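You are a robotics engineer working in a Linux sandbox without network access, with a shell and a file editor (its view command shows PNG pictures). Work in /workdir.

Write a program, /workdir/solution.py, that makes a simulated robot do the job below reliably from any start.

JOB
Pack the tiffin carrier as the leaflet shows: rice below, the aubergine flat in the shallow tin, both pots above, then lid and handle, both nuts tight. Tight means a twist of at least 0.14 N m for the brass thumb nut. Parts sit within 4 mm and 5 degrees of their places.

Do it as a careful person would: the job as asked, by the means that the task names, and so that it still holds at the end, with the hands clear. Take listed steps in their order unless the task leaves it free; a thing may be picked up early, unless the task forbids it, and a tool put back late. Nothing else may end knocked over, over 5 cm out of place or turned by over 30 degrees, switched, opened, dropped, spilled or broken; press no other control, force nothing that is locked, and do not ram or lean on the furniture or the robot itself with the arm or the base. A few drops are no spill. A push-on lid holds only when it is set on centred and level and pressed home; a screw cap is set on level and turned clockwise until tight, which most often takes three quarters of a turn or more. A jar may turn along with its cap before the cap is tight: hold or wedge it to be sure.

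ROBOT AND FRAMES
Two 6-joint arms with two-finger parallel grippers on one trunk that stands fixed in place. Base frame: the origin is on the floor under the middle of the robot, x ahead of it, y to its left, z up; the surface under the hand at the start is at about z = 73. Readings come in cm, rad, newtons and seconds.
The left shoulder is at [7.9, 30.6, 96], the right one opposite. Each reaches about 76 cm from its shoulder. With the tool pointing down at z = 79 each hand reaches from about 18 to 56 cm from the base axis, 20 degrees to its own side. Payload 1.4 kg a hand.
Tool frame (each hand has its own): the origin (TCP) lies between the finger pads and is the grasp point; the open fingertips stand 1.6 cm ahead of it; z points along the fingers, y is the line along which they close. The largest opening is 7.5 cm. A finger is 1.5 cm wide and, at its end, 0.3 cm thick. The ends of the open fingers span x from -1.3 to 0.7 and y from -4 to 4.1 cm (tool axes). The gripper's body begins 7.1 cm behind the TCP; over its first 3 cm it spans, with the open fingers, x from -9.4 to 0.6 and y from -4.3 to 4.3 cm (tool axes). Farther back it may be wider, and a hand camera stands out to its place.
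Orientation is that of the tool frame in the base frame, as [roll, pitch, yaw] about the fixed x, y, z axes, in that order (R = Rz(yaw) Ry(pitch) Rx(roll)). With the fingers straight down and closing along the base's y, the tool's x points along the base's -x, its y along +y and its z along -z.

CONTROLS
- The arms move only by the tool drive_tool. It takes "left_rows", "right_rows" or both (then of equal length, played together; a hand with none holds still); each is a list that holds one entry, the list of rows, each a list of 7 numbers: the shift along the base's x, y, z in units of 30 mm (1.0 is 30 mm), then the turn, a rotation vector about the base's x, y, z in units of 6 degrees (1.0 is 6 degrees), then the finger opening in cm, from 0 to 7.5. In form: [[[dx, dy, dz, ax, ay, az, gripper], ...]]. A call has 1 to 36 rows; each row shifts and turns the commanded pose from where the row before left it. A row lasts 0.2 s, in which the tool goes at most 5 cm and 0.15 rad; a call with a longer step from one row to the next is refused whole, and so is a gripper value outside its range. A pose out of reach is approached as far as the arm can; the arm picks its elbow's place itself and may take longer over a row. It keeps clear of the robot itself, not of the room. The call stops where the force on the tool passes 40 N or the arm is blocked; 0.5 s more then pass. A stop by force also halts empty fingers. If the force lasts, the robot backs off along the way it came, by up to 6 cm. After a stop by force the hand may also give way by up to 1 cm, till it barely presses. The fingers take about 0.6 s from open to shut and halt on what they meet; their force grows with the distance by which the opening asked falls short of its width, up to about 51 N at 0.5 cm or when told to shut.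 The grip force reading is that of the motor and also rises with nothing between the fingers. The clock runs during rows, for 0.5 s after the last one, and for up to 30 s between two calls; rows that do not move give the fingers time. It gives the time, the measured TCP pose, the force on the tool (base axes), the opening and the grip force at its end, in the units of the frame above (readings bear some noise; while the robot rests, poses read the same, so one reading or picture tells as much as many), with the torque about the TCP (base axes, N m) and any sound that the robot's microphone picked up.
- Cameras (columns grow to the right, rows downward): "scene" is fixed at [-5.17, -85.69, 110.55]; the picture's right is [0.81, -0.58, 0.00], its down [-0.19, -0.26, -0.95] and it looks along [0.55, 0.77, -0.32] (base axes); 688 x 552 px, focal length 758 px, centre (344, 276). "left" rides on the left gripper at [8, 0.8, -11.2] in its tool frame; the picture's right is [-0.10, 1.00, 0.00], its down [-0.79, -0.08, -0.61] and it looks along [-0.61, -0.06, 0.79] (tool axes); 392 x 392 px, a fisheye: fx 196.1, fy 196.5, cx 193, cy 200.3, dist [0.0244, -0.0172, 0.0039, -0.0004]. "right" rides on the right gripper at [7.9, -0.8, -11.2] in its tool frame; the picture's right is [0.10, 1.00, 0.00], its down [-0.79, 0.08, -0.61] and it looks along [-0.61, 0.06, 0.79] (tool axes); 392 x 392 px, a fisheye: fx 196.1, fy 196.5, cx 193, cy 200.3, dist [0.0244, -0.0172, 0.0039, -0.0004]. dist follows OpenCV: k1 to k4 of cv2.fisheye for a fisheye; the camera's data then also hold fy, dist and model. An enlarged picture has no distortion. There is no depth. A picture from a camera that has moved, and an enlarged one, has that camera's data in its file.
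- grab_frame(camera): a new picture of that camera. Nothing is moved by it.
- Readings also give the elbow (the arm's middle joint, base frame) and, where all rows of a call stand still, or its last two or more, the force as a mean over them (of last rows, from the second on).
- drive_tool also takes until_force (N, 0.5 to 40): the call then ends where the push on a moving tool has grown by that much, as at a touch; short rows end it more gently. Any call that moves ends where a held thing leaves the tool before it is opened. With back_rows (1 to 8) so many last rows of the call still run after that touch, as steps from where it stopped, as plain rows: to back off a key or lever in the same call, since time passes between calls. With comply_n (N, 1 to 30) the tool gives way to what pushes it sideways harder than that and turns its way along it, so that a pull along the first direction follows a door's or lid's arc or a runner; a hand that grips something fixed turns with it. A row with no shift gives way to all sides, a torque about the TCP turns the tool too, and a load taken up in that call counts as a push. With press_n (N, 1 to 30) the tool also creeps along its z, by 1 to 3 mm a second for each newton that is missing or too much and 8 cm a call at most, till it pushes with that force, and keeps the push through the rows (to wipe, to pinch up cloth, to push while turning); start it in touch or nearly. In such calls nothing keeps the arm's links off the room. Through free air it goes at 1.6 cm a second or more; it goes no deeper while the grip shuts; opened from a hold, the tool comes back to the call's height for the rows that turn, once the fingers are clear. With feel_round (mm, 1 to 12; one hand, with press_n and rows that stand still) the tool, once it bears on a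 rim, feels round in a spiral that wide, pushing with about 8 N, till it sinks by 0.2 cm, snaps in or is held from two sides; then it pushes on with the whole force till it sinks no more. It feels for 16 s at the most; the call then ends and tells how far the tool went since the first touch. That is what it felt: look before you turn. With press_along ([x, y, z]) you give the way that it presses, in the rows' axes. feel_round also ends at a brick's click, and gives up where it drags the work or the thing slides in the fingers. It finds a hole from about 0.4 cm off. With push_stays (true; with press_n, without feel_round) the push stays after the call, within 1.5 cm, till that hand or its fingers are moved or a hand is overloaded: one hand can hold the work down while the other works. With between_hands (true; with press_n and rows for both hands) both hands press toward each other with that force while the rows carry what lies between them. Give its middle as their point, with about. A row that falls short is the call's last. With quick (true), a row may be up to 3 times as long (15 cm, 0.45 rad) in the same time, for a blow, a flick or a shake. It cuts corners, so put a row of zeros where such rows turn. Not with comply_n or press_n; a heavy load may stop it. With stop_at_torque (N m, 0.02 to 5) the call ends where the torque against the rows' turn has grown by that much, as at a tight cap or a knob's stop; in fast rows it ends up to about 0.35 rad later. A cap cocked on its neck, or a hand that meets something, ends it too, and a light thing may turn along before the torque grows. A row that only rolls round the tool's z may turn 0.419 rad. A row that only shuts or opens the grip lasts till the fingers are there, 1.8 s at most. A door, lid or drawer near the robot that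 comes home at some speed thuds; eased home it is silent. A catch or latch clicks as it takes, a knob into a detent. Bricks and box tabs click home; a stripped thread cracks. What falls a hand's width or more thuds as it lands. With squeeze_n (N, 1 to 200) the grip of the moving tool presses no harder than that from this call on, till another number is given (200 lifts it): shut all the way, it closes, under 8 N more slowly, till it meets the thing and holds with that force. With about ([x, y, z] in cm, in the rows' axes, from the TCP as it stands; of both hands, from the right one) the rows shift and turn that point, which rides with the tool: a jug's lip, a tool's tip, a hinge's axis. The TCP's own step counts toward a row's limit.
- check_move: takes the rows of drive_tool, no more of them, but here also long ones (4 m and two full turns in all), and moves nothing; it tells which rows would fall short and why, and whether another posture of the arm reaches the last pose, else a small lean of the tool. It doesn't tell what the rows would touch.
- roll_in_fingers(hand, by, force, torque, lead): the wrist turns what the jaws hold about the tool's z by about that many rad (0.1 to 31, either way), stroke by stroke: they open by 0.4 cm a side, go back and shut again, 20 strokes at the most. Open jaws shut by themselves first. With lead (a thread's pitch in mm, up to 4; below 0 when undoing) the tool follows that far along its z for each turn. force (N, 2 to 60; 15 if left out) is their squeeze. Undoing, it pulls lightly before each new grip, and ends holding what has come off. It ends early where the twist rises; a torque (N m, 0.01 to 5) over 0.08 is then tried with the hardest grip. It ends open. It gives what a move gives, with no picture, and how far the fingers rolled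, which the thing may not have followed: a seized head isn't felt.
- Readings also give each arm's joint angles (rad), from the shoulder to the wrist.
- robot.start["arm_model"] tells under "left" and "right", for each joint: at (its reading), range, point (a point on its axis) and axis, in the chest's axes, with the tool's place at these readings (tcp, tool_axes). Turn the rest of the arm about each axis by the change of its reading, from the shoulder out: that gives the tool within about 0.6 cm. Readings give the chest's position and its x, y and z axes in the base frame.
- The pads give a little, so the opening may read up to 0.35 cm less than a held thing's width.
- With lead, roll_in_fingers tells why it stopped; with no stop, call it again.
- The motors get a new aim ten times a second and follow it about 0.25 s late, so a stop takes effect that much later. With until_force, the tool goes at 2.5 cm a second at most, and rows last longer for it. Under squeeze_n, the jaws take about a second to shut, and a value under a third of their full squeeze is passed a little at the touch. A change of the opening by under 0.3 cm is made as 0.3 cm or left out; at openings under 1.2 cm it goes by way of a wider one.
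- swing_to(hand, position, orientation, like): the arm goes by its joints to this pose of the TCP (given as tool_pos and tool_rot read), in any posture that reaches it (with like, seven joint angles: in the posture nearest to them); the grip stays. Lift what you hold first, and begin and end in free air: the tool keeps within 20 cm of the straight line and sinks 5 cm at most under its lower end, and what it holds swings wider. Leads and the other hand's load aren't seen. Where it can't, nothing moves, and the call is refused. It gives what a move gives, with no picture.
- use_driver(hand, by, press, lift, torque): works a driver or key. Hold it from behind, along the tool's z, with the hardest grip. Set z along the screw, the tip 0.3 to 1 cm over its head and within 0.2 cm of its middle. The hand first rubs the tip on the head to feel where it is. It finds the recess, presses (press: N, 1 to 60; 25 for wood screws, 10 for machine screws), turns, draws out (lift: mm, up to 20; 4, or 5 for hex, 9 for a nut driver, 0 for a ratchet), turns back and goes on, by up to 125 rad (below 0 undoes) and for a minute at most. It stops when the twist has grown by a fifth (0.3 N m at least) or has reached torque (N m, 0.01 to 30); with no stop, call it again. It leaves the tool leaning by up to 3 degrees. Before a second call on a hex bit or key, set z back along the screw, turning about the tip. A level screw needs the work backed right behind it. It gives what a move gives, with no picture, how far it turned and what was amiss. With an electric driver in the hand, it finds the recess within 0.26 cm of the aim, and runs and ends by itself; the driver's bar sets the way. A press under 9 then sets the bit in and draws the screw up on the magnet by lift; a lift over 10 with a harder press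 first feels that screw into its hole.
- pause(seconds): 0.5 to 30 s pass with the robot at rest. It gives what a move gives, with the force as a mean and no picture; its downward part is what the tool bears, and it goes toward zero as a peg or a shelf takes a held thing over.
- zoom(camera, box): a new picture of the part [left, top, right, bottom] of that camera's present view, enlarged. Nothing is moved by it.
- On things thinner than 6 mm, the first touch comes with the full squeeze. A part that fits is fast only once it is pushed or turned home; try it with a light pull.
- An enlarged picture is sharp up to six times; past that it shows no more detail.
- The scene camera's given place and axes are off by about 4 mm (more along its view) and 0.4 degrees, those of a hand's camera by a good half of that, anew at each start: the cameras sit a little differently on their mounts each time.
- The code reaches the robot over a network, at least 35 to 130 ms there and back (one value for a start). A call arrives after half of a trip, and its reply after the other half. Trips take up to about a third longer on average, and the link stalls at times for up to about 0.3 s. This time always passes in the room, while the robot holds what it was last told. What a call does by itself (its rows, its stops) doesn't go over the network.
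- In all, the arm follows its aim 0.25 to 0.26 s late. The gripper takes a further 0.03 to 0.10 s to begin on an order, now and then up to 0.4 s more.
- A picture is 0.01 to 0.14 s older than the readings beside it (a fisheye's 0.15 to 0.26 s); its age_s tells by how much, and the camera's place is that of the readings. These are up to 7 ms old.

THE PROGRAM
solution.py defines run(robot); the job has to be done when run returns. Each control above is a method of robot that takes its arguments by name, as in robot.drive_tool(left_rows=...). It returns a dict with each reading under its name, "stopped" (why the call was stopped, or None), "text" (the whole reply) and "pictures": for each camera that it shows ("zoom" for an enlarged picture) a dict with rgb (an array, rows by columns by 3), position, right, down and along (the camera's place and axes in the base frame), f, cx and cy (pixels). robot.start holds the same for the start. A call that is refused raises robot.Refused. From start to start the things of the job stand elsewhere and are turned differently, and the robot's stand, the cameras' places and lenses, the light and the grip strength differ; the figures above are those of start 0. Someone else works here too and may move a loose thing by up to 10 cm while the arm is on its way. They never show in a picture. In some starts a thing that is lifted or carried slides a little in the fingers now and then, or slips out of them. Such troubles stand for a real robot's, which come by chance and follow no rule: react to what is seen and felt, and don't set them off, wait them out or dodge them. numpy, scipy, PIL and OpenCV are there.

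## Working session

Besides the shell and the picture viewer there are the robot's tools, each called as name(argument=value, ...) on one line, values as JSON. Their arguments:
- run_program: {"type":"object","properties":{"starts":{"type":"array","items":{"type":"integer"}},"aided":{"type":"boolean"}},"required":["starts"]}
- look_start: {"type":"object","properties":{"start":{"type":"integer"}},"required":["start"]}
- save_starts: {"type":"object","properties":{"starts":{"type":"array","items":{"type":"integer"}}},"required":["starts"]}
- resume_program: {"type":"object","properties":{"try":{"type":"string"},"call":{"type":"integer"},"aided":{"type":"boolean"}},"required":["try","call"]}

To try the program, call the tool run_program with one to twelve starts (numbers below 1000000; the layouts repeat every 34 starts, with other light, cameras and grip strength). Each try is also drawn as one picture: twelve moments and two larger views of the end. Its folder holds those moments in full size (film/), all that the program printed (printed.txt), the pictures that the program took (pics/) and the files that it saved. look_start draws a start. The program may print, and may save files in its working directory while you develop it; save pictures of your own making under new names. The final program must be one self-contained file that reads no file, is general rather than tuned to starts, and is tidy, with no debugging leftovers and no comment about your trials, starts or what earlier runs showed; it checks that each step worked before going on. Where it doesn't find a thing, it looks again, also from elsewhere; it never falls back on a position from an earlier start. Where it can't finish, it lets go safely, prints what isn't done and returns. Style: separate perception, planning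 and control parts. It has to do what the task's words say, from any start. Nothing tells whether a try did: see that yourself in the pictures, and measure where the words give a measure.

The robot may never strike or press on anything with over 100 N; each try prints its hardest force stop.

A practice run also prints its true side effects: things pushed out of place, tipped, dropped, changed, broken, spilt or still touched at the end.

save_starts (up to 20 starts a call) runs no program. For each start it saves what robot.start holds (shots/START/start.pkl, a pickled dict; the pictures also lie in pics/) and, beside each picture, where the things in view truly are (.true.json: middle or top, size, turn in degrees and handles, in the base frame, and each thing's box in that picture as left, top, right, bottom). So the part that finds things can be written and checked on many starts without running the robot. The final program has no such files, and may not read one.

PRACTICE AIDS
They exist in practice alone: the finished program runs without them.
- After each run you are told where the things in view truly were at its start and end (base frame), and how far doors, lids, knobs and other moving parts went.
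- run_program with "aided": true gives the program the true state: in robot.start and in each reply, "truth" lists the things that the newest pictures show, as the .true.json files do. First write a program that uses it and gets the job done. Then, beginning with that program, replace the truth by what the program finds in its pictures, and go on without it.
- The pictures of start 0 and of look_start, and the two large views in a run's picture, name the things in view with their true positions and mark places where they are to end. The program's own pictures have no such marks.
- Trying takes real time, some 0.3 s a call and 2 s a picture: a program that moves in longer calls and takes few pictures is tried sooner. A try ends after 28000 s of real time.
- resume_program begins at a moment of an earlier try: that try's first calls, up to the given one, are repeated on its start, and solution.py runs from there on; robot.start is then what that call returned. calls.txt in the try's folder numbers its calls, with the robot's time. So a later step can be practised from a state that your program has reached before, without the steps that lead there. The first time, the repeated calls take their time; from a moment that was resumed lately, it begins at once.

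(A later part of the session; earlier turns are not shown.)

```bash
cd /workdir; cat src/50_arm.py src/20_shapes.py; cat tools/blind.py; cat tools/build.sh; cat src/90_dev.py
```

```text
# =============================================================================
# Control: one arm
# =============================================================================

FAST, CAREFUL, SLOW = 3.2, 2.2, 0.7  # cm a row
TURN_LENGTH = 25.0  # cm of travel that take as long as a turn of one rad
WRIST_SLACK = 1.4 * DEG
STILL, TCP = np.zeros(6), np.zeros(3)


class Failure(Exception):
    """The job cannot be finished."""


class Setback(Failure):
    """A step did not work out, but may at another attempt."""


class Stopped(Setback):
    """A move was cut short."""


class Arm:
    """Drives one hand through true poses."""

    def __init__(self, robot, estimate, side):
        self.robot, self.estimate, self.side = robot, estimate, side
        self.hand = estimate.add_hand(side, Linkage(robot.start['arm_model'][side], robot.start['chest position']))
        self.opening, self.torque, self.time = OPEN, 0.0, 0.0
        self.note(robot.start)
        self.eye = Eye(robot, estimate, self.hand)

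    def note(self, reply):
        self.hand.opening = reply[f'{self.side}_grip_width']
        self.torque, self.time = reply[f'{self.side}_wrist_torque'][2], reply['t']
        turn = Rotation.from_euler('xyz', reply[f'{self.side}_tool_rot']).as_matrix()
        self.estimate.hand_moved(self.hand, pose(reply[f'{self.side}_tool_pos'], turn))

    def play(self, steps, **options):
        """Sends steps, each a shift and a rotation vector; tells why they were stopped, if they were."""
        rows = [np.r_[step[:3] / 3, step[3:] / (6 * DEG), self.opening].round(5).tolist() for step in steps]
        for first in range(0, len(rows), 36):
            try:
                reply = self.robot.drive_tool(**{f'{self.side}_rows': [rows[first:first + 36]]}, **options)
            except self.robot.Refused as refusal:
                return str(refusal)
            self.note(reply)
            if reply['stopped'] or 'out of reach' in reply['text']:
                return reply['stopped']
        return None

    def steps_along(self, path, speed):
        """Steps from the present reading through some true poses, gentle at both ends."""
        path = [self.hand.pose, *path]
        ways = np.cumsum([0] + [1e-6 + max(np.multiply(gap(*pair), (1, TURN_LENGTH))) for pair in zip(path, path[1:])])
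        count = int(ways[-1] / speed) + (2 if ways[-1] > speed else 1)
        paces = np.minimum(np.arange(count) + 1, count - np.arange(count)).clip(max=2)
        places = np.interp(np.cumsum(paces) / paces.sum() * ways[-1], ways, np.arange(len(path)) - 1e-9)
        readings = [self.hand.reading] + [
            self.hand.reading_for(between(*path[int(place):int(place) + 2], place % 1)) for place in places]
        return [np.r_[(new - old)[:3, 3], rotvec(new[:3, :3] @ old[:3, :3].T)]
                for old, new in zip(readings, readings[1:])]

    def follow(self, path, speed, rest=2):
        if stopped := self.play(self.steps_along(path, speed) + [STILL] * rest):
            raise Stopped(stopped)
        distance, angle = gap(self.hand.pose, path[-1])
        if distance > 3 or angle > 0.25:
            raise Stopped('the arm fell short')

    def nudge(self, centre, shift, yaw):
        """Shifts a point of the tool by the three large joints, since those of the wrist stick."""
        reading = self.hand.reading
        _, axes, points = self.hand.linkage.solve(reading)
        angles = np.zeros(6)
        angles[:3] = np.linalg.solve(np.cross(axes, carry(reading, centre) - points)[:3].T, shift)
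        angles[5] = (angles[0] - yaw) * (abs(yaw) > 0.25 * DEG)
        step = np.r_[angles @ np.cross(axes, reading[:3, 3] - points), angles @ axes]
        if stopped := self.play([step, STILL, STILL]):
            raise Stopped(stopped)

    def miss(self, target, centre):
        """The shift of a point of the tool and the turn that are still to be made."""
        return (carry(target, centre) - carry(self.hand.pose, centre),
                rotvec(target[:3, :3] @ self.hand.pose[:3, :3].T))

    def approach(self, target, speed, centre=TCP):
        """Goes straight to a pose, but leaves out a turn that is too small for the wrist."""
        shift, turn = self.miss(target, centre)
        self.follow([target if np.linalg.norm(turn) > WRIST_SLACK else pose(shift) @ self.hand.pose], speed)

    def settle(self, target, tolerance, centre=TCP, reach=1.0, tries=6):
        """Brings the soft arm to a pose, as judged within some reach of a point of the tool.

        Tells how far off it stays.
        """
        for left in range(tries, -1, -1):
            shift, turn = self.miss(target, centre)
            off = np.linalg.norm(np.r_[shift * (1, 1, 0.5), reach * turn[2]])
            crooked = np.linalg.norm(turn) > WRIST_SLACK and left > tries - 3
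            if not left or off < tolerance and not crooked:
                return off
            if crooked or off > 0.5 or shift[2] < -0.4:
                self.approach(target, SLOW if off < 1 else CAREFUL, centre)
            else:
                self.nudge(centre, shift, turn[2] * (reach * abs(turn[2]) > tolerance / 2))

    def turning(self, axis, angle, speed):
        """Steps that turn the hand clockwise about the z axis of a frame."""
        path = [axis @ turned(-part) @ inverse(axis) @ self.hand.pose for part in np.linspace(0, angle, 24)]
        return np.array(self.steps_along(path, speed * TURN_LENGTH))

    def swivel(self, steps, **options):
        return self.play([*steps, STILL, STILL], quick=bool(abs(steps[:, 3:]).max() > 0.14), **options)

    def press(self, **options):
        """Presses what is held lightly down."""
        down = -self.hand.reading[:3, :3] @ self.hand.pose[2, :3]
        self.play([STILL] * 12, press_n=4.5, press_along=down.tolist(), **options)

    def grip(self, opening, squeeze=200):
        if opening != self.opening:
            self.opening = opening
            self.play([STILL] * 2, squeeze_n=squeeze)


# =============================================================================
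# Shapes: each stands on the origin of its own frame, with its axis along z
# =============================================================================

TABLE_Z = 73.0
BOARD_HALF, BOARD_HEIGHT = np.array([19.0, 39.0]), 1.2
BOARD_Z = TABLE_Z + BOARD_HEIGHT
ROD_X, ROD_HEIGHT, PLATE_HEIGHT = 7.4, 17.2, 0.5
TIN_RADIUS, TIN_BORE, TIN_FLOOR = 6.25, 6.0, 0.3
EAR_TOP, EAR_BOTTOM = 0.43, 1.43  # below a tin's rim
LID_PLUG, BAR_PLATE, BAR_GRIP = 0.6, 0.3, 4.2
NUT_SLIP, NUT_HOME, PITCH = 0.9, 1.5, 0.1  # below a rod's tip: where the thread takes a nut, and where it ends
ENDS = (1, -1)
TOPPLED = 65 * DEG


class Shape:
    """The solids of a thing, and the points of its level face that show its paint.

    It looks the same after each of `symmetry` equal turns; 0 means any turn.
    `floor` is the height at which other things may lie on it or in it.
    """

    def __init__(self, solids, radius, height, paint=None, face=(), symmetry=2, roughness=0.015, floor=None):
        self.solids, self.radius, self.height, self.floor = solids, radius, height, floor
        self.paint, self.face = paint, np.reshape(face, (-1, 3))
        self.symmetry, self.roughness = symmetry, roughness
        self.middle = EZ * height / 2
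        self.extent = np.hypot(radius, height / 2)

    def distance(self, points):
        return np.min([solid.distance(points) for solid in self.solids], axis=0)

    def hides(self, eye, points, margin):
        return np.any([solid.hides(eye, points, margin) for solid in self.solids], axis=0)

    def outline(self, eye):
        """Points, their tangents and the number of the curve that each lies on."""
        curves = [curve for solid in self.solids for curve in solid.outline(eye)]
        points, tangents = (np.vstack(part) for part in zip(*curves))
        return points, tangents, np.repeat(np.arange(len(curves)), [len(c[0]) for c in curves])

    def skin(self):
        """Points all over the surface."""
        return np.vstack([solid.skin() for solid in self.solids])

    def spread(self, across, up, tilt, turn, stance=np.eye(4)):
        """The covariance of a pose that is unsure by so many cm and degrees, upright or in some other stance."""
        turn_up = adjoint(pose(rotation=stance[:3, :3]))
        return turn_up.T @ spread_of(across, up, tilt, turn if self.symmetry else 0.01) @ turn_up

    def vagueness(self, eye):
        """The covariance that a rough outline leaves to a fit: along the line of sight, and in tilt."""
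        share, shift = self.roughness / self.radius, adjoint(pose(self.middle))
        result = spread_of(0.015, 0.015, max(0.05, 100 * share - 0.15), 0.05)
        result[:3, :3] += share ** 2 * np.outer(eye - self.middle, eye - self.middle)
        return shift @ result @ shift.T

    def joined(self, other, frame):
        """This shape with another one fixed to it."""
        face, floor = (carry(frame, other.face), frame[2, 3] + other.floor) if other.floor else (self.face, self.floor)
        return Shape(self.solids + [solid.moved(frame) for solid in other.solids], self.radius,
                     max(self.height, frame[2, 3] + other.height), 'any', face, floor=floor)


def spread_of(across, up, tilt, turn):
    return np.diag(np.square([across, across, up, tilt * DEG, tilt * DEG, turn * DEG]))


def at_rod(end, height=0.0):
    return pose((end * ROD_X, 0, height))


def disc(radius, height):
    return np.vstack([ring(radius, height, 20), ring(0.6 * radius, height, 10)])


def strip(xs, ys, height):
    return np.array([(x, y, height) for x in xs for y in ys])


def slab(half, bottom, top):
    rim = [(x * half[0], y * half[1], top) for x, y in ((1, 1), (1, -1), (-1, -1), (-1, 1), (1, 1))]
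    return box((-half[0], half[0]), (-half[1], half[1]), (bottom, top), rim)


def flat_shape(half, height, paint):
    spots = np.linspace(-0.85, 0.85, 8)
    return Shape([slab(half, 0, height)], np.hypot(*half), height, paint,
                 strip(half[0] * spots, half[1] * spots, height), roughness=0.05, floor=height)


def rod_solids(end):
    return [Tube(0.3, PLATE_HEIGHT, 14.8, 'S', frame=at_rod(end)),
            Tube(0.3, 14.8, ROD_HEIGHT - 0.12, 'S', frame=at_rod(end)),
            Tube(0.23, ROD_HEIGHT - 0.12, ROD_HEIGHT, 'T', frame=at_rod(end))]


def frame_shape():
    solids = [Tube(6.6, 0, PLATE_HEIGHT, 'T')]
    for end in ENDS:
        tab = [(end * x, y, PLATE_HEIGHT) for x, y in ((6.6, 1.2), (8.6, 1.2), (8.6, -1.2), (6.6, -1.2))]
        solids += [box((end * 6.3, end * 8.6), (-1.2, 1.2), (0, PLATE_HEIGHT + 0.04), tab),
                   *rod_solids(end)]
    return Shape(solids, 8.7, ROD_HEIGHT, 'steel', disc(6.1, PLATE_HEIGHT), floor=PLATE_HEIGHT)


def tin_shape(height, paint='empty', filled=TIN_FLOOR):
    solids = [Tube(TIN_RADIUS, 0, height - 0.03, 'Tt', TIN_BORE), Tube(5.96, 0, filled, 'T')]
    ear = (height - EAR_BOTTOM, height - EAR_TOP)
    for end in ENDS:
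        solids += [Tube(0.95, *ear, 'Tt', 0.405, at_rod(end)),
                   box((end * 6.2, end * 6.7), (-0.5, 0.5), (ear[0], ear[1] + 0.05))]
    return Shape(solids, 8.4, height, paint, disc(5.6, height), floor=filled)


def pot_shape(paint):
    return Shape([Tube(2.8, 0, 3.3, 'tBS', 2.6), Tube(2.6, 0, 2.0)], 2.8, 3.4,
                 paint, disc(2.25, 3.4), 0, 0.04)


def bar_shape():
    plate, across = slab((8.6, 1.2), 0, BAR_PLATE), pose(EZ * BAR_GRIP, rot(EY * np.pi / 2))
    solids = [Hull(plate.corners, [*plate.edges, *plate.edges * (1, 1, 0), *plate.corners.reshape(-1, 2, 3)]),
              Tube(0.75, -2.1, 2.1, 'STB', frame=across), Tube(0.3, -3.2, 3.2, frame=across)]
    for end in ENDS:
        solids += [Tube(0.46, BAR_PLATE - 0.01, BAR_PLATE, 'T', frame=at_rod(end)),
                   Tube(0.3, BAR_PLATE, 3.3, 'S', frame=pose(EX * end * 3.2))]
    return Shape(solids, 8.7, 5.0, 'steel',
                 strip((-8.2, -6.4, -4.6, 4.6, 6.4, 8.2), (-0.7, 0.7), BAR_PLATE))


# A finger's cross-sections in the tool's frame: z, least x, greatest x, thickness.
FINGER = [(1.57, -0.65, 0.4, 0.22), (0.0, -1.9, 0.5, 0.48), (-1.4, -2.85, 0.55, 0.72),
          (-3.3, -4.0, 0.6, 1.52), (-4.8, -9.4, 0.6, 2.2), (-6.5, -9.4, 0.6, 2.5)]


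@cache
def hand_shape(opening):
    """The gripper in the tool's frame."""
    solids = [box((-9.4, 0.6), (-4.5, 4.5), (-8.4, -6.5)), Tube(3.2, -27, -8.4, frame=pose(-4.4 * EX)),
              box((6.7, 10.0), (-2.2, 2.2), (-13.7, -12.0))]
    for end, pair in itertools.product(ENDS, zip(FINGER[:-1], FINGER[1:])):
        near, far = ([(x, end * (opening / 2 + y), z) for x, y in
                      ((back, 0), (back, 0.6 * thick), (front, thick), (front, 0))]
                     for z, back, front, thick in pair)
        edges = [(near[0], far[0]), (near[2], far[2])] if far[0][2] > -4 else []
        if pair[0] is FINGER[0]:
            edges.append((near[3], near[2]))
        solids.append(Hull(near + far, edges))
    shape = Shape(solids, 11.0, 30.0)
    shape.middle = -12 * EZ
    return shape


# The robot's own stand in the base frame; the table, leaflet and shelf in the board's frame.
STAND_X = 17.4
STAND = Shape([box((-20, STAND_X), (-43.8, 43.8), (80, 85.8))], 200.0, 100.0)
SHOULDER = Shape([Tube(4.8, -11, 10), Tube(7.5, -3, 3)], 7.5, 10.0)
FURNITURE = Shape([box((-40, 80), (-90, 90), (-20, 0)), box((22, 50), (-21, 21), (0, 27)),
                   box((-40, 80), (-90, -57), (0, 90))], 200.0, 100.0)
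BOARD = flat_shape(BOARD_HALF, BOARD_HEIGHT, 'board')
PLATTER = flat_shape((11.75, 3.7), 0.6, 'china')
FIXED = (BOARD, PLATTER)
FRAME = frame_shape()
RICE_TIN, SHALLOW_TIN, DEEP_TIN = tin_shape(4.8, 'rice', 3.05), tin_shape(3.0), tin_shape(4.8)
ROUND = Shape([Tube(2.38, 0, 1.7, 'TBS')], 2.45, 1.7, 'aubergine', disc(1.9, 1.7), 0, 0.06)
DAL_POT, CHUTNEY_POT = pot_shape('dal'), pot_shape('chutney')
LID = Shape([Tube(6.35, LID_PLUG, 0.75, 'T'), Tube(5.9, 0, LID_PLUG), Tube(0.75, 0.75, 1.55),
             Tube(1.3, 1.55, 2.43, 'TS'), Tube(0.6, 2.43, 2.7)], 6.35, 2.7,
            'steel', disc(5.9, 0.75), symmetry=0, floor=0.75)
BAR = bar_shape()
FALLEN_BAR = pose(EZ * 1.2, rot(EX * 97 * DEG))  # how the handle lies on its side
NUT = Shape([Tube(1.22, 0.6, 1.6, 'TBt', 0.32), Tube(1.28, 0.7, 1.5, 'S', 1.27), Tube(0.7, 0, 0.6, 'BS')],
            1.3, 1.6, 'brass', np.vstack([(0, 1.0, 1.6), disc(0.85, 1.2)]), 0, 0.05)

# The leaflet's steps: each part with its place in the frame.
SHALLOW_Z = PLATE_HEIGHT + RICE_TIN.height
DEEP_Z = SHALLOW_Z + SHALLOW_TIN.height
LID_Z = DEEP_Z + DEEP_TIN.height - LID_PLUG
BAR_Z = LID_Z + LID.height
LEAFLET = [
    ('rice tin', RICE_TIN, pose(EZ * PLATE_HEIGHT)),
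    ('shallow tin', SHALLOW_TIN, pose(EZ * SHALLOW_Z)),
    *(('aubergine round', ROUND, pose((y, x, z))) for x, y, z in ring(3.15, SHALLOW_Z + TIN_FLOOR, 3)[::-1]),
    ('deep tin', DEEP_TIN, pose(EZ * DEEP_Z)),
    ('dal pot', DAL_POT, pose((-2.96, 0, DEEP_Z + TIN_FLOOR))),
    ('chutney pot', CHUTNEY_POT, pose((2.96, 0, DEEP_Z + TIN_FLOOR))),
    ('lid', LID, pose(EZ * LID_Z)),
    ('handle', BAR, pose(EZ * BAR_Z)),
    *(('nut', NUT, at_rod(end, ROD_HEIGHT - NUT_SLIP)) for end in ENDS),
]
PACKED = FRAME.joined(Shape([Tube(6.4, 0, BAR_Z)], 6.4, BAR_Z), np.eye(4))
# For the parts that go over the rods, the points at which their holes begin.
HOLES = {NUT: np.zeros((1, 3)), BAR: ring(ROD_X, 0, 2),
         **{tin: ring(ROD_X, tin.height - EAR_BOTTOM, 2) for tin in (RICE_TIN, SHALLOW_TIN, DEEP_TIN)}}


# perception-only replay of one insertion of a final (log-less) run
from lib import *
import io
exec(open('/workdir/src/90_dev.py').read().replace("cv2.imwrite(f'dbg/","cv2.imwrite(f'/tmp/dbg/"));os.makedirs('/tmp/dbg',exist_ok=True)
class Feed:
    class Refused(Exception):pass
    def __init__(s,run,st):
        s.start=pickle.load(open(f'/workdir/shots/{st}/start.pkl','rb'));s.n=0
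        s.f={int(os.path.basename(f).split('_')[0]):f for f in glob.glob(f'/workdir/runs/{run:03d}_start{st}/pics/*.png')}
    def nxt(s):return min(k for k in s.f if k>s.n)
    def side(s):return s.f[s.nxt()].split('_')[-1][:-4]
    def grab_frame(s,camera,box=None):
        _flush();assert s.side()==('zoom' if box else camera),(s.nxt(),camera,box);D.pic=D.n=s.n=s.nxt();return {'pictures':{'zoom' if box else camera:load(s.f[s.n])}}
    zoom=grab_frame
def stage(run,st,index,car,first,at=None):
    "first: number of the first fisheye of the pick"
    D.log=io.StringIO();D.im=None;r=Feed(run,st);pk=Packer(r);E=pk.estimate
    for _ in range(6):
        e=arm_of(pk,r.side()).eye;e.look();e.calibrate();E.board.known or e.find_board()
    E.put(pk.carrier,upright(car[0],car[1],BOARD_Z,car[2]*DEG),spread_of(.7,.02,.05,3))
    for b,(n,sh,g) in zip(list(pk.loose),LEAFLET[:index]):
        if sh is NUT:E.bodies.remove(b)
        elif sh is BAR:E.put(b,g.copy(),spread_of(.1,.05,1,1),pk.carrier)
        else:E.merge(b,pk.carrier,g)
        pk.loose.remove(b)
    for k in [k for k in sorted(r.f) if 'zoom' not in r.f[k] and k<first][-1:]:
        r.n=k-1;a=arm_of(pk,r.side())
        for _ in range(2):
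            r.n=k-1;a.eye.look()
            for e in (a.eye,pk.other(a).eye):
                if r.side()=='zoom':e.track(e.close_up(pk.carrier.centre,9),pk.carrier)
    r.n=first-1;arm=arm_of(pk,r.side());b=pk.loose[0];gr=GRIPS[b.kind]
    arm.eye.snap();r.n=first-1;G=gr.poses.reshape(-1,4,4);P=[raised(arm.hand.pose,-APPROACH)@inverse(g) for g in G];k=np.argmin([tilt_of(p) for p in P]) if at is None else at
    E.put(b,P[k],b.shape.spread(.4,.3,2,3));pk.confirm(arm,b);pk.confirm(arm,b)
    E.put(b,inverse(G[k]),b.shape.spread(.05,.05,.5,.5),arm.hand);arm.hand.opening=gr.width;pk.other(arm).hand.opening=7.5
    return pk,arm,b,r
def show(pat='obs|UNSEEN|confirm|SETB|THR'):
    _flush()
    for q in D.log.getvalue().split('\n'):
        if re.search(pat,q):print(re.sub(r' p\d+ t\d+ w\d+ u\d+','',re.sub(' +',' ',q)))
CASES={'1055':(20,1055,9,(39.6,4.6,-121),626,'oooLoooo'.replace('oooLoooo','oooLooooLo')),
       '1043':(20,1043,11,(36.2,6.8,-120),762,'ooopoFo'),
       '1037':(20,1037,11,(30.9,-3.5,-33),829,'ooopoFoooopoFooo')}
if __name__=='__main__':
  for c in sys.argv[1:]:
    *a,ops=CASES[c];pk,arm,b,r=stage(*a);E=pk.estimate
    new=hasattr(pk,'jarred')
    if new:E.loosen(b,slippage(b,0.25))
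    else:E.loosen(b,b.shape.spread(0.15,0.1,1 if b.shape is NUT else 3,3))
    for o in ops:
        if o=='o':
            if r.side()!=arm.side:pk.other(arm).eye.look()
            n=r.n;arm.eye.snap();r.n=n;pk.observe(arm,b);l('THR',pk.threaded(b),carry(pk.in_carrier(b),HOLES[b.shape]).round(2).tolist(),'hand',(rotvec(b.local[:3,:3]@b0[:3,:3].T)/DEG).round() if (b0:=globals().get('b0',b.local)) is not None else '')
        elif new:pk.jarred(b,o=='F')
        elif o=='F':E.loosen(pk.carrier,spread_of(.7,.005,.02,5))
        else:
            if o=='L':E.loosen(b,b.shape.spread(.15,.15,3,1))
            E.loosen(pk.carrier,spread_of(.15,.005,.02,1))
    del b0;print(c);show(os.environ.get('S','obs|UNSEEN|confirm|SETB|THR'))
#!/bin/bash
# build.sh final | build.sh WATCHDOG_SECONDS [probe.py]
cd /workdir; cat src/[0-8]*.py > solution.py
if [ "$1" != final ]; then cat src/90_dev.py >> solution.py; echo "WATCHDOG = $1" >> solution.py; [ -n "$2" ] && cat $2 >> solution.py; fi
python3 -c "import solution" && wc -l solution.py; date


# ---- development only ----
import os, sys, time, pickle, threading, traceback, re
np.set_printoptions(suppress=True, linewidth=220, precision=2)
class D: t0 = time.time(); log = None; n = 0; pic = 0; t = 0; truth = []; im = None; view = None; pk = None
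_SH = {'frame':FRAME,'rice':RICE_TIN,'shallow':SHALLOW_TIN,'deep':DEEP_TIN,'round':ROUND,'dal':DAL_POT,'chutney':CHUTNEY_POT,'lid':LID,'bar':BAR,'nut':NUT,'platter':PLATTER,'board':BOARD}
def _nm(s): return next((k for k in _SH if _SH[k] is s), 'frame' if s.paint == 'any' else 'hand')
def L(*a): print(f'[c{D.n} p{D.pic} t{D.t:.0f} w{time.time()-D.t0:.0f} u{time.process_time():.0f}]', *a, file=D.log, flush=True)
def l(*a): print('   ', *a, file=D.log, flush=True)
class Proxy:
    def __init__(s, r): s.r = r; s.start = r.start; s.Refused = r.Refused; s.f = open('calls.pkl', 'wb'); pickle.dump(r.start, s.f)
    def __getattr__(s, n):
        def call(**k):
            x = getattr(s.r, n)(**k); D.n += 1; D.t = x.get('t', D.t); D.last = x; y = dict(x)
            if x.get('pictures'):
                _flush(); D.pic += 1; D.truth = x.get('truth') or []
                y['pictures'] = {c: dict(p, rgb=cv2.imencode('.png', np.asarray(p['rgb']))[1]) for c, p in x['pictures'].items()}
            pickle.dump((n, k, y), s.f); s.f.flush()
            if x.get('stopped'): L('STOPPED', n, x['stopped'])
            if 'out of reach' in x.get('text', ''): L('SHORT', x['text'][x['text'].index('(row'):][:90].split('\n')[0])
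            if re.search('sound|thud|heard|click', x.get('text', '')): L('SOUND', [q for q in x['text'].split('\n') if re.search('sound|thud|heard|click', q)])
            return x
        return call
def _flush():
    if D.im is not None: cv2.imwrite(f'dbg/{D.pic:03d}.jpg', D.im); l(f'p{D.pic}', D.line); D.im = None
def _draw(f, tag=''):
    if D.im is None: D.im = cv2.resize((255*(f.view.rgb[..., ::-1]/255)**.75).astype('u1'), None, fx=1.5, fy=1.5, interpolation=cv2.INTER_CUBIC); D.line = ''
    tr = f.trace()
    if tr:
        d, w = tr.offsets(2.5)
        for u, a, b in zip(tr.pixels, d, w):
            cv2.circle(D.im, tuple((((u+.5)*1.5-.5)*16).round().astype(int).tolist()), 13, ((255,255,0) if f.good else (0,255,255)) if b > 0 and abs(a) < 1.5 else (255,0,255), -1, cv2.LINE_AA, 4)
        D.line += f"{tag}{_nm(f.shape)[:4]}{'' if f.good else '!'} {f.quality*100:.0f}" + (f"s{f.surprise:.0f}" if f.surprise > 9 else '') + (f"v{f.share*100:.0f}p{f.painted*100:.0f}" if not f.good or tag else '') + ' '
def _safe(f, *a, **k):
    try: f(*a, **k)
    except Exception as e: l('HOOK', repr(e)[:80])
def _wrap(c, n, pre=None, post=None):
    if not hasattr(c, n): return
    o = getattr(c, n)
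    def g(*a, **k):
        if pre: _safe(pre, *a, **k)
        r = o(*a, **k)
        if post: _safe(post, r, *a, **k)
        return r
    setattr(c, n, g)
def _true(b):
    T = D.truth['things'] if isinstance(D.truth, dict) else D.truth
    return min([t for t in T if _nm(b.shape) in t['name'].split()], key=lambda t: np.linalg.norm(t['centre']-b.centre), default=None)
def _abs(b):
    t = _true(b)
    return f"{_nm(b.shape)} {b.centre.round(1)} t{tilt_of(b.pose)/DEG:.0f}" + (f" err{(b.centre-t['centre']).round(1)} T{t.get('tilt')}" if t else '')
def _rel(s, b):
    if b is s.carrier or apart(b.pose, s.carrier.pose) > 12: return _abs(b)
    e = inverse(s.carrier.pose) @ b.pose; t, f = _true(b), _true(s.carrier)
    out = f"{_nm(b.shape)} rel {e[:3,3]} ax{(e[:2,2]/DEG).round(1)} y{(yaw_of(e)/DEG+90)%180-90:.1f} sd{np.sqrt(np.diag(s.estimate.spread(b,s.carrier)))[:3]}"
    if t and f: out += f" TRUE {(np.subtract(t['centre'], f['centre'])+EZ*8.6) @ s.carrier.pose[:3,:3]-e[:3,2]*b.shape.height/2} t{t['tilt']} y{(t['yaw']-f['yaw']+90)%180-90} F{f['centre']} {f['yaw']} {f['tilt']}"
    return out
_wrap(Eye, 'track', post=lambda f, *a: _draw(f, '~' if f.spread[0,0] > .12 and f.spread[2,2] > .12 and len(a) > 3 else ''))
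_wrap(Eye, 'recognise', post=lambda r, *a: r and _draw(max(r, key=lambda x: x[0])[1], '?'))
def _d0(e, *a): D.miss = e.estimate.missing
def _d1(r, e, *a): L('discover', e.hand.side, '; '.join(_abs(b) for b in D.miss if b.known), '| missing', [_nm(b.shape) for b in e.estimate.missing])
_wrap(Eye, 'discover', _d0, _d1)
def _s0(*a, **k): D.ms = []
_wrap(Arm, 'settle', _s0, lambda r, a, t, tol, *x, **k: l(f's({tol})', ' '.join(m for m, _ in itertools.groupby(D.ms))))
_wrap(Arm, 'miss', post=lambda r, *a: getattr(D, 'ms', []).append(f'{np.linalg.norm(r[0]*(1,1,.5)):.2f}/{np.linalg.norm(r[1])/DEG:.1f}'))
_wrap(Arm, 'grip', post=lambda r, a, o, *x: o < 1 and l('grip', a.side, o, '->', a.hand.opening, D.last.get(a.side+'_grip_force')))
def _hp(a, t): return f"{a.side} {t[:3,3].round(1)} hd{heading(a.hand,t)/DEG:.0f} ln{np.arcsin(-t[2,0])/DEG:.0f} room{a.hand.room(t):.2f}"
_wrap(Handler, 'travel', post=lambda r, s, a, t: l('went', _hp(a, t), 'off', np.round(gap(a.hand.pose, t), 2)))
_wrap(Handler, 'pick', lambda s, b, m, *x: L('PICK', b.name, _hp(s.arms[m.hand], b.pose @ m.grip), f'cost{m.cost:.1f}'))
_wrap(Handler, 'confirm', post=lambda r, s, a, b: L('confirm', _abs(b)))
_wrap(Handler, 'observe', post=lambda r, s, a, b, *x, **k: L('obs' if r else 'UNSEEN', _rel(s, b)))
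_wrap(Handler, 'set_down', lambda s, a, b, p: L('SET DOWN', b.name, p[:3, 3]))
_wrap(Handler, 'release', lambda s, a, b, *x: L('release', _rel(s, b).split('TRUE')[0]))
_wrap(Packer, 'insert', lambda s, a, b, g: L('INSERT', b.name, _hp(a, s.aim(b, g, 0)[0])), lambda r, s, a, b, g: L('DONE', b.name))
_wrap(Planner, 'site', post=lambda r, *a: L('SITE', None if r[0] is None else (r[0][:2, 3], round(yaw_of(r[0])/DEG)), [b.name for b in r[1]]))
_wrap(Packer, '__init__', post=lambda r, s, *a: setattr(D, 'pk', s))
Failure.__init__ = lambda s, m: (Exception.__init__(s, m), L('SETBACK', m))[0]
class _P(pickle.Pickler):
    def persistent_id(s, o):
        if isinstance(o, Proxy): return 'robot'
        if isinstance(o, type) and globals().get(o.__name__) is o: return 'G' + o.__name__
        if isinstance(o, Shape): return next((k for k in _SH if _SH[k] is o), None)
class _U(pickle.Unpickler):
    def persistent_load(s, k): return D.robot if k == 'robot' else globals()[k[1:]] if k[0] == 'G' else _SH[k]
def _save(s, *a):
    for x in s.arms.values(): x.eye.view.layers.clear()
    with open(f'state_{D.n}.pkl', 'wb') as f: _P(f).dump(s)
    L('STEP', a[0].__name__, [_nm(x) for x in a if isinstance(x, Shape)])
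_wrap(Packer, 'persist', _save)
_wrap(Packer, 'recover', lambda s: _save(s, s.recover))
_run = run
def run(robot):
    w = threading.Timer(WATCHDOG, lambda: (L('WATCHDOG'), os._exit(3))); w.daemon = True; w.start()
    os.makedirs('dbg', exist_ok=True); D.log = open('log.txt', 'w'); D.robot = Proxy(robot)
    m = re.search(r'start(\d+)', os.getcwd()); D.start = int(m.group(1)) if m else -1
    try: (PROBES.get(D.start) or PROBES.get('all') or _run)(D.robot)
    except Exception: L(traceback.format_exc()); print('CRASH', traceback.format_exc()[-100:])
    _flush(); L('END'); w.cancel()
PROBES = {}
def _unmerge(pk):
    for b in pk.estimate.bodies:
        if not hasattr(b, 'touched'): b.touched = False; b.failed_grips = []
        if not hasattr(b, 'kind'): b.kind = FRAME if b is pk.carrier else b.shape
    if not hasattr(pk.carrier.shape, 'floor'): pk.carrier.shape.floor = pk.carrier.shape.face[0, 2] - 2.7
    if not hasattr(pk, 'packed'): pk.packed = [0] * (12 - len(pk.loose)); pk.site = pk.carrier.pose; pk.carrier_seen = True; pk.facing = np.eye(4)
    return pk
def _sw(r, a, st, **k):
    an = -st[:, 5].sum()
    D.truth = D.last.get('truth') or D.truth; n = D.pk.packed[-1]; t, f = _true(n), _true(D.pk.carrier)
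    l(f'sw{an:.2f} T{a.torque:.2f}', t and f"y{t['yaw']:.0f} z{t['centre'][2]}", f and f"F{f['yaw']:.0f}")
_wrap(Arm, 'swivel', post=_sw)
_wrap(Eye, 'find_again', post=lambda r, e, b: l('again', b.known, _abs(b), round(yaw_of(b.pose)/DEG), (_true(b) or {}).get('yaw')))
_wrap(Planner, 'stroke', post=lambda r, p, h, n: l('stroke', h.side, f'{r.cost:.1f} {r.goal/DEG:.0f}'))
_wrap(Arm, 'press', post=lambda r, a, **k: l('PRESS', k, [q[-30:] for q in D.last['text'].split('\n') if 'first touch' in q]))
_wrap(Planner, 'opening', post=lambda r, *a: l(f'open{r:.1f}'))
```

```bash
cd /workdir; cat src/30_fit.py
```

```text
# =============================================================================
# Perception: pictures, and fitting a shape's outline to them
# =============================================================================

FAINT_EDGE, CLEAR_EDGE = 0.014, 0.05  # change of tone per pixel
FOODS = ('aubergine', 'dal', 'chutney')
COLOURED = (*FOODS, 'brass')
BOARD_COLOUR = np.array([0.83, 1.0, 0.79])
STEPS = [twist(1e-4 * axis) for axis in np.eye(6)]


def ramp(value, zero, one):
    return np.clip((value - zero) / (one - zero), 0, 1)


def kept(method):
    """Makes a view work out a layer only once."""
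    def recall(view, paint):
        if (method, paint) not in view.layers:
            view.layers[method, paint] = method(view, paint)
        return view.layers[method, paint]
    return recall


class View:
    """One picture with its lens. Pixel centres lie at whole numbers."""

    BINS = 8

    def __init__(self, picture, gains=1.0):
        self.rgb = np.ascontiguousarray(picture['rgb'])
        self.size = np.array(self.rgb.shape[1::-1])
        self.focal = np.array([picture['f'], picture.get('fy', picture['f'])])
        self.centre = np.array([picture['cx'], picture['cy']]) - 0.5
        self.lens = np.r_[picture['dist'][::-1], 1] if picture.get('model') == 'fisheye' else None
        axes = np.c_[picture['right'], picture['down'], picture['along']]
        self.reading = pose(picture['position'], rot(rotvec(axes)))
        self.smooth = cv2.GaussianBlur((self.rgb * gains).astype(np.float32), (0, 0), 0.9)
        self.layers = {}

    def project(self, points):
        """Pixels of points in the camera's frame, and which are in the picture."""
        across = np.hypot(points[..., 0], points[..., 1]) + 1e-9
        if self.lens is None:
            ahead = points[..., 2] > 0.1 * across
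            scale = 1 / np.where(ahead, points[..., 2], 1)
        else:
            angle = np.minimum(np.arctan2(across, points[..., 2]), 1.5)
            ahead = angle < 1.03
            scale = angle * np.polyval(self.lens, angle * angle) / across
        pixels = points[..., :2] * scale[..., None] * self.focal + self.centre
        return pixels, ahead & ((pixels > 2) & (pixels < self.size - 3)).all(-1)

    def rays(self, pixels):
        flat = (np.asarray(pixels, float) - self.centre) / self.focal
        if self.lens is None:
            return unit(np.concatenate([flat, np.ones_like(flat[..., :1])], -1))
        angle = radius = np.linalg.norm(flat, axis=-1, keepdims=True)
        for _ in range(4):
            angle = radius / np.polyval(self.lens, angle * angle)
        return np.concatenate([unit(flat) * np.sin(angle), np.cos(angle)], -1)

    @kept
    def paint(self, name):
        """How much each pixel looks like a material, from 0 to 1."""
        red, green, blue = np.moveaxis(np.log(self.smooth + 4), -1, 0)
        warm, gold = red - green, green - blue
        if name == 'green':
            return ramp(0.5 * gold.clip(max=0.35) - warm, 0.04, 0.2) * ramp(green, 3.0, 3.5)
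        if name == 'board':
            return self.filled(self.paint('green'))
        if name == 'aubergine':
            return ramp(warm + gold, 0.75, 1.4) * ramp(gold, 0.35, 0.65)
        if name == 'dal':
            return ramp(gold, 0.65, 1.1) * ramp(warm, 0.6, 0.42)
        if name == 'chutney':
            return ramp(warm - 0.7 * gold, 0.12, 0.32) * ramp(gold, 1.1, 0.8)
        if name == 'wood':
            return ramp(warm, 0.12, 0.22)
        if name == 'brass':
            glare = ramp(gold, 0.1, 0.2) * ramp(green, 5.25, 5.4)
            return np.maximum(ramp(gold, 0.5, 0.8) * ramp(gold - warm, 0.4, 0.7), glare)
        grey = ramp(np.hypot(2 * (warm - 0.07), gold - 0.08), 0.4, 0.22)
        if name == 'china':
            return grey * ramp(green, 4.5, 4.9)
        if name == 'empty':
            return grey - self.paint('rice')
        if name == 'rice':
            light = self.smooth[..., 1]
            grain = abs(cv2.GaussianBlur(light, (0, 0), 1.2) - cv2.GaussianBlur(light, (0, 0), 3))
            grain = cv2.medianBlur((20 * grain).clip(0, 255).astype(np.uint8), 21) / np.float32(20)
            return grey * ramp(green, 4.3, 4.7) * ramp(grain, 0.5, 1.0)
        return grey if name == 'steel' else np.ones_like(grey)

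    def filled(self, layer):
        """A layer whose largest patch is made convex, so that what lies on it leaves no edges."""
        solid = (layer > 0.6).astype(np.uint8)
        contours = cv2.findContours(solid, cv2.RETR_EXTERNAL, cv2.CHAIN_APPROX_NONE)[0]
        if not contours:
            return layer
        rays = self.rays(max(contours, key=cv2.contourArea)[:, 0])
        flat = (rays[:, :2] / rays[:, 2:].clip(0.05)).astype(np.float32)
        hull = rays[cv2.convexHull(flat, returnPoints=False)[:, 0]]
        border = np.linspace(hull, np.roll(hull, -1, 0), 16, axis=1).reshape(-1, 3)
        patch = cv2.fillPoly(0 * layer, [self.project(border)[0].round().astype(np.int32)], 1)
        return np.maximum(layer, cv2.erode(patch, np.ones((5, 5), np.uint8)))

    @kept
    def tints(self, paint):
        """Layers of colour that light and shade leave alone, in which a thing of some paint stands out."""
        if paint == 'board':
            return 1.5 * self.paint(paint)
        red, green, blue = np.moveaxis(np.log(self.smooth + 8), -1, 0)
        tint = np.dstack([red - green - 0.07, green - blue - 0.08])
        return np.dstack([1.3 * tint / np.sqrt((tint ** 2).sum(-1, keepdims=True) + 0.25),
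                          (0.3 if paint == 'aubergine' else 0.8) * self.paint(paint)])

    @kept
    def tones(self, paint):
        """Layers whose changes mark edges. As logarithms, they keep their contrast in shade."""
        return blend(np.log(self.smooth + 12), paint, paint and self.tints(paint))

    def profiles(self, paint, lines):
        """The tones along lines of pixels, each against the mean of its line."""
        colours = sample(self.smooth, lines) + 12
        return blend(colours / colours.mean(1, keepdims=True), paint,
                     paint and sample(self.tints(paint), lines))

    @kept
    def edge_distances(self, paint):
        """For each direction, how far every pixel is from an edge that faces that way."""
        strength, facing = gradients(self.tones(paint))
        edges = cv2.Canny((1e4 * strength * np.cos(facing)).astype(np.int16),
                          (1e4 * strength * np.sin(facing)).astype(np.int16),
                          1e4 * FAINT_EDGE, 2e4 * FAINT_EDGE, L2gradient=True) > 0
        layers = [edges & (np.cos(2 * (facing - k * np.pi / self.BINS)) > 0.75)
                  for k in range(self.BINS)]
        return np.array([cv2.distanceTransform((~layer).astype(np.uint8), cv2.DIST_L2, 3)
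                         for layer in layers]).clip(0, 999).astype(np.float16)


def blend(colours, name, tints):
    """The layers in which the edges of a thing of some paint show best."""
    red, green, blue = np.moveaxis(colours, -1, 0)
    light = (red + green + blue) / 3
    if name is None:
        return np.dstack([light, 2 * (red - green), green - blue])
    return np.dstack([0.7 * light * (name in COLOURED), tints])


def gradients(layers):
    """Strength and direction of the change in a picture of several layers."""
    dx = cv2.Sobel(layers, cv2.CV_32F, 1, 0, scale=1 / 8)
    dy = cv2.Sobel(layers, cv2.CV_32F, 0, 1, scale=1 / 8)
    cosine, sine = (dx * dx - dy * dy).sum(-1), (2 * dx * dy).sum(-1)
    return np.hypot(cosine, sine) ** 0.5, np.arctan2(sine, cosine) / 2


def sample(layers, pixels):
    pixels = pixels.astype(np.float32)
    return cv2.remap(layers, pixels[..., 0], pixels[..., 1], cv2.INTER_LINEAR,
                     borderMode=cv2.BORDER_REPLICATE)


class Trace:
    """The part of a shape's outline and face that a picture shows."""

    def __init__(self, view, shape, placed, screens):
        self.view, self.placed, self.paint = view, placed, shape.paint
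        self.layer = shape.paint if shape.paint in (*COLOURED, 'board') else None
        eye = inverse(placed)[:3, 3]
        points, tangents, curves = shape.outline(eye)
        facing = np.r_[~shape.hides(eye, points, -0.03), np.ones(len(shape.face), bool)]
        points = np.vstack([points, shape.face])
        pixels, seen = view.project(carry(placed, points))
        seen &= facing
        for screen, frame, margin in screens:
            local = inverse(frame) @ placed
            seen[seen] = ~screen.hides(carry(local, eye), carry(local, points[seen]), margin)
        self.share, self.face = seen.sum() / max(facing.sum(), 1), shape.face[seen[len(curves):]]
        seen = np.flatnonzero(seen[:len(curves)])
        self.points, self.pixels, self.curves = points[seen], pixels[seen], curves[seen]
        self.along = unit(self.shift(self.points + 0.01 * tangents[seen]))
        self.normals = np.c_[-self.along[:, 1], self.along[:, 0]]
        # Pixels moved per unit of the shape's own twist.
        self.motion = np.stack([self.shift(carry(step, self.points)) / 1e-4 for step in STEPS], -1)

    def shift(self, points):
        return self.view.project(carry(self.placed, points))[0] - self.pixels

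    def cells(self, points, twists):
        moved = points + twists[:, None, :3] + np.cross(twists[:, None, 3:], points)
        pixels, shown = self.view.project(carry(self.placed, moved))
        pixels = np.where(shown[..., None], pixels + 0.5, 0).astype(int)
        return pixels[..., 1], pixels[..., 0], shown

    def nearness(self, twists, tolerance, stride=1):
        """For each twist, the share of the outline that comes near an edge."""
        rows, columns, shown = self.cells(self.points[::stride], twists)
        facing = np.arctan2(self.normals[::stride, 1], self.normals[::stride, 0])
        bins = np.round(facing / np.pi * View.BINS).astype(int) % View.BINS
        away = self.view.edge_distances(self.layer)[bins, rows, columns].astype(float)
        return np.where(shown, 1 / (1 + (away / tolerance) ** 3), 0.25).mean(1)

    def painted(self, twists):
        """For each twist, the share of the face that shows its paint."""
        if not len(self.face):
            return np.ones(len(twists))
        rows, columns, shown = self.cells(self.face, twists)
        return np.where(shown, self.view.paint(self.paint)[rows, columns], 0.5).mean(1)

    def spill(self, shape):
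        """The share of the shape's surroundings that has its own colour, or is as yellow as food."""
        border = cv2.convexHull(self.view.project(carry(self.placed, shape.skin()))[0].astype(np.float32))
        border = np.linspace(border, np.roll(border, 1, 0), 4, endpoint=False).reshape(1, -1, 2)
        inside, outside = (np.log(sample(self.view.smooth, size * border + (1 - size) * border.mean(1))[0] + 4)
                           for size in (0.6, 1.25))
        alike = ramp(np.linalg.norm(outside - np.median(inside, axis=0), axis=1), 0.4, 0.2)
        return np.maximum(alike, ramp(outside[:, 1] - outside[:, 2], 0.8, 1.2)).mean()

    def offsets(self, span):
        """Pixels from each outline point to its edge, and how clear that edge is."""
        steps = np.arange(-span - 1, span + 1.1, 0.5)
        line = self.pixels[:, None] + steps[:, None] * self.normals[:, None]
        lines = np.hstack([line + side * self.along[:, None] for side in (-0.7, 0.7)])
        one, other = np.hsplit(self.view.profiles(self.layer, lines), 2)
        tones = (one + other) / 2
        change = np.linalg.norm(tones[:, 2:] - tones[:, :-2], axis=-1)
        before, peak, after = change[:, :-2], change[:, 1:-1], change[:, 2:]
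        slant = np.linalg.norm(one - other, axis=-1)[:, 2:-2] / 1.4
        place = steps[2:-2] + 0.25 * (after - before) / np.maximum(2 * peak - before - after, 1e-9)
        found = (peak >= before) & (peak > after) & (peak > FAINT_EDGE) & (slant < 0.7 * peak)
        merit = found * np.minimum(peak, 3 * CLEAR_EDGE) ** 0.5 * np.exp(-(steps[2:-2] / span) ** 2)
        best = np.arange(len(merit)), merit.argmax(1)
        return (np.where(found[best], place[best], 0),
                found[best] * np.minimum(peak[best] / CLEAR_EDGE, 1) ** 0.5)


class Fit:
    """A shape's pose in the frame of a camera, from one picture.

    `guess` and `spread` are the expected pose and the covariance of its twist.
    `screens` lists (shape, pose, margin) of what may stand in the way.
    """

    def __init__(self, view, shape, guess, spread, screens=()):
        self.view, self.shape, self.screens = view, shape, screens
        self.guess, self.spread = guess, spread + 1e-9 * np.eye(6)
        self.stiffness = np.linalg.inv(self.spread)
        self.pose = guess
        self.quality = self.at_rods = self.painted = self.share = self.surprise = 0
        self.information, self.pull = np.zeros((6, 6)), np.zeros(6)
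        if self.search():
            self.refine()

    @property
    def merit(self):
        return self.quality + 0.5 * self.painted - 0.003 * self.surprise

    @property
    def good(self):
        """Enough to confirm a thing where it was expected."""
        pallor = ramp(self.painted, 0.5, 0.15) * (self.shape.paint in COLOURED)
        return self.quality > 0.42 + 0.2 * pallor and self.surprise < 60

    @property
    def convincing(self):
        """Enough to name a thing that was not expected."""
        if self.shape.paint in COLOURED:
            return self.good and self.painted > 0.3 and self.quality > 0.82 - 0.25 * self.painted
        if self.shape is BAR:
            return self.good and self.painted > 0.3 and self.merit > 0.76
        return self.good and self.quality > 0.58 and self.painted > (0.25 if self.shape.paint == 'steel' else 0.6)

    def trace(self):
        trace = Trace(self.view, self.shape, self.pose, self.screens)
        return trace if len(trace.points) > 8 else None

    def search(self):
        """Sifts random poses from coarse to fine; tells whether the shape is in view."""
        random = np.random.default_rng(0)
        root = np.linalg.cholesky(self.spread)
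        elite, tolerance = np.zeros((1, 6)), np.inf
        for stage in range(7):
            trace = self.trace()
            if not trace:
                return False
            motion = trace.motion.reshape(-1, 6) @ root
            sizes, directions = np.linalg.eigh(2 * motion.T @ motion / len(motion))
            sizes = np.sqrt(sizes.clip(1e-9))
            if sizes[-1] < 1:
                break
            width = np.minimum(1.2 if stage == 0 else 0.7, tolerance / sizes)
            tolerance = max(1.5, min(tolerance / 1.7, sizes[-1] / 4))
            count = 900 if stage == 0 and sizes[-1] > 6 else 250
            twists = np.vstack([elite, elite[random.integers(len(elite), size=count)]
                                + (random.normal(size=(count, 6)) * width) @ (root @ directions).T])
            strain = twists + untwist(inverse(self.guess) @ self.pose)
            score = (trace.nearness(twists, tolerance, 1 + len(trace.points) // 130)
                     + 0.5 * trace.painted(twists) - 0.003 * ((strain @ self.stiffness) * strain).sum(1))
            poses = [self.pose @ twist(twists[k]) for k in np.argsort(-score)[:10]]
            self.pose = poses[0]
            elite = np.array([untwist(inverse(self.pose) @ other) for other in poses])
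            if tolerance == 1.5 and stage:
                break
        return True

    def refine(self):
        """Robust least squares on the distances from the outline to the edges."""
        for span in (5, 3.5, 2.5, 2.5):
            trace = self.trace()
            if not trace:
                return
            slope = np.einsum('ni,nij->nj', trace.normals, trace.motion)
            offset, trust = trace.offsets(span)
            member = (trace.curves == np.unique(trace.curves)[:, None]).astype(float)
            strain = untwist(inverse(self.guess) @ self.pose)
            noise = np.hypot(0.7, self.shape.roughness * np.linalg.norm(slope[:, :3], axis=1))
            rows = np.c_[slope, offset] / noise[:, None]
            step = np.zeros(6)
            for _ in range(4):
                miss = rows[:, 6] - rows[:, :6] @ step
                weight = trust / (1 + (miss * 2.5 / span) ** 2)
                # Blur and chamfers shift a whole curve, so each curve may have a bias.
                sums = member @ (rows * weight[:, None])
                normal = rows.T @ (rows * weight[:, None]) - sums.T @ (sums / (member @ weight + 3)[:, None])
                step = np.linalg.solve(normal[:6, :6] + self.stiffness,
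                                       normal[:6, 6] - self.stiffness @ strain)
            self.pose = self.pose @ twist(step)
        matches, outer = trust * np.exp(-0.5 * (miss / 1.2) ** 2), abs(trace.points[:, 0]) > 6.7
        self.quality, self.at_rods = matches.mean(), matches[outer].sum() / max(outer.sum(), 20)
        self.painted, self.share = trace.painted(step[None])[0], trace.share
        if self.shape is NUT:  # a patch of food or wood may look like brass, but does not stand out
            self.quality *= ramp(trace.spill(NUT), 0.6, 0.25)
        if self.shape is BAR:  # its plate mirrors what is round it, so it is known by its wooden grip
            wood = matches[trace.points[:, 2] > BAR_GRIP - 0.9]
            pixels = self.view.project(carry(self.pose, strip((-1.5, -0.5, 0.5, 1.5), [0], BAR_GRIP)))[0]
            self.painted = sample(self.view.paint('wood'), pixels[None]).mean() * wood.sum() / max(len(wood), 10)
        self.surprise = (strain + step) @ self.stiffness @ (strain + step)
        self.information, self.pull = normal[:6, :6], normal[:6, 6] - normal[:6, :6] @ step
```

```bash
cd /workdir/tools; S='obs|UNSEEN|confirm|SETB|THR| p6' timeout 200 python3 blind.py 1055 | cut -c1-200; ls /tmp/dbg | tail -40 | tr '\n' ' '; cat pm.py
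```

```text
1055
 p621 boar 80 fram! 35s10v100p100 
 p622 fram! 33s11v94p100 
 p623 fram! 30v53p100 
 p621 boar 83 fram! 41s25v100p100 
 p622 fram! 36s13v94p100 
 p623 fram! 27s12v52p100 
 p626 boar 69s11 fram 55 bar 76 
[c627] confirm bar [48.1 28.3 77. ] t0
 p627 bar 76 
 p629 boar 98 bar 75 
[c630] confirm bar [48.2 28.2 77. ] t1
 p630 bar 72 
 p636 boar 72 bar 57 fram 69s30 
 p637 fram 76 bar 66 
[c638] obs bar rel [-0.24 0.38 19.02] ax[-0.9 -2. ] y-1.6 sd[0.03 0.03 0.08]
 THR False [[-7.63, 0.6, 18.9], [7.16, 0.17, 19.13]] hand [0. 0. 0.]
 p638 fram! 29v27p100 bar! 25v95p0 
 p640 boar 88 bar 50 fram 89 
 p641 fram 91 bar 69 
[c642] obs bar rel [ 0.12 -0.04 18.43] ax[-0.4 -0.4] y-1.0 sd[0.03 0.03 0.07]
 THR False [[-7.28, 0.09, 18.38], [7.52, -0.18, 18.48]] hand [-0. -0. -0.]
 p642 fram! 32v32p100 bar! 27v95p0 
 p649 boar 90 bar 53 fram 94 
 p650 fram 94 bar 67 
[c651] obs bar rel [ 0.13 -0.07 17.86] ax[-0.1 -0.1] y-1.0 sd[0.03 0.02 0.06]
 THR False [[-7.27, 0.07, 17.84], [7.53, -0.2, 17.88]] hand [-0. -1. -0.]
 p651 fram! 25v35p100 bar! 27v92p0 
 p655 boar 85 bar! 24s23v75p24 fram 57 
 p656 fram 56 bar 59 
[c657] obs bar rel [ 0.28 -0.44 16.97] ax[ 2. -4.8] y-0.6 sd[0.03 0.03 0.07]
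 THR False [[-7.12, -0.36, 17.24], [7.67, -0.52, 16.7]] hand [ 6. -4. 2.]
 p657 fram! 25v43p100 bar! 28v97p0 
 p659 boar 91 bar 52 fram 67 
 p660 fram 67 bar 53 
[c661] obs bar rel [-0.03 0.95 18.64] ax[ 2.9 -7. ] y-0.3 sd[0.03 0.02 0.06]
 THR False [[-7.42, 0.98, 19.02], [7.36, 0.92, 18.26]] hand [ 6. -4. 2.]
 p661 fram! 27v31p100 bar! 27s12v91p0 
 p668 boar 83 bar 50 fram 81 
 p669 fram 84 bar 52 
[c670] obs bar rel [ 0.23 -0.31 17.13] ax[ 6.1 -1.8] y1.1 sd[0.02 0.02 0.06]
 THR False [[-7.13, -0.46, 17.92], [7.59, -0.17, 16.34]] hand [ 7. -4. 2.]
 p670 fram! 22v44p100 bar! 29v96p0 
 p677 boar 86 bar 52 fram 81 
 p678 fram 80 bar 50 
[c679] obs bar rel [ 0.22 -0.35 16.72] ax[ 6.2 -1.8] y1.4 sd[0.02 0.02 0.06]
 THR False [[-7.13, -0.53, 17.51], [7.58, -0.16, 15.92]] hand [ 7. -4. 2.]
 p679 fram! 25v45p100 bar! 31v97p0 
 p687 boar 84 bar 58 fram 81 
 p688 fram 80 bar 65 
[c689] obs bar rel [ 0.15 -0.36 16.45] ax[ 5.3 -8. ] y1.9 sd[0.02 0.02 0.05]
 THR False [[-7.22, -0.61, 17.1], [7.52, -0.11, 15.8]] hand [14. -3. 3.]
 p689 fram! 25v45p100 bar! 34v92p0 
540.jpg 541.jpg 542.jpg 543.jpg 544.jpg 545.jpg 546.jpg 547.jpg 548.jpg 621.jpg 622.jpg 623.jpg 626.jpg 627.jpg 629.jpg 630.jpg 636.jpg 637.jpg 638.jpg 640.jpg 641.jpg 642.jpg 649.jpg 650.jpg 651.jpg 655.jpg 656.jpg 657.jpg 659.jpg 660.jpg 661.jpg 668.jpg 669.jpg 670.jpg 677.jpg 678.jpg 679.jpg 687.jpg 688.jpg 689.jpg # pm.py RUN START t0 t1 [filter] [step]: montage of the program's pictures between two times
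import sys,glob,cv2,numpy as np,json,os
run,st,t0,t1=int(sys.argv[1]),sys.argv[2],float(sys.argv[3]),float(sys.argv[4]);flt=sys.argv[5] if len(sys.argv)>5 else '';step=int(sys.argv[6]) if len(sys.argv)>6 else 1
d=f'/workdir/runs/{run:03d}_start{st}';T={int(l.split()[0]):float(l.split()[1]) for l in open(d+'/calls.txt') if l[0].isdigit()}
N=sorted({int(os.path.basename(f).split('_')[0]) for f in glob.glob(d+'/pics/*.png')}-{0});CS=[l.split() for l in open(d+'/calls.txt') if 'drive' not in l];T={n:float(c[1]) for n,c in zip(N,CS)};K={n:c[0] for n,c in zip(N,CS)}
fs=[f for f in sorted(glob.glob(d+'/pics/*.png'),key=lambda f:int(os.path.basename(f).split('_')[0])) if t0<=T.get(int(os.path.basename(f).split('_')[0]),-1)<=t1 and flt in os.path.basename(f)][::step]
W=int(os.environ.get('W',200));C=int(os.environ.get('C',7));ims=[]
for f in fs[:C*6]:
    n=int(os.path.basename(f).split('_')[0]);im=cv2.resize((255*(cv2.imread(f)/255)**.7).astype('u1')[::-1,::-1],(W,W),interpolation=cv2.INTER_AREA);cv2.putText(im,f'{n} c{K[n]} {T[n]:.0f}s',(2,12),0,.45,(0,255,255));ims.append(im)
print(len(fs));ims+=[0*ims[0]]*(-len(ims)%C)
cv2.imwrite('/workdir/pics/m.jpg',np.vstack([np.hstack(ims[i:i+C]) for i in range(0,len(ims),C)]))
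```

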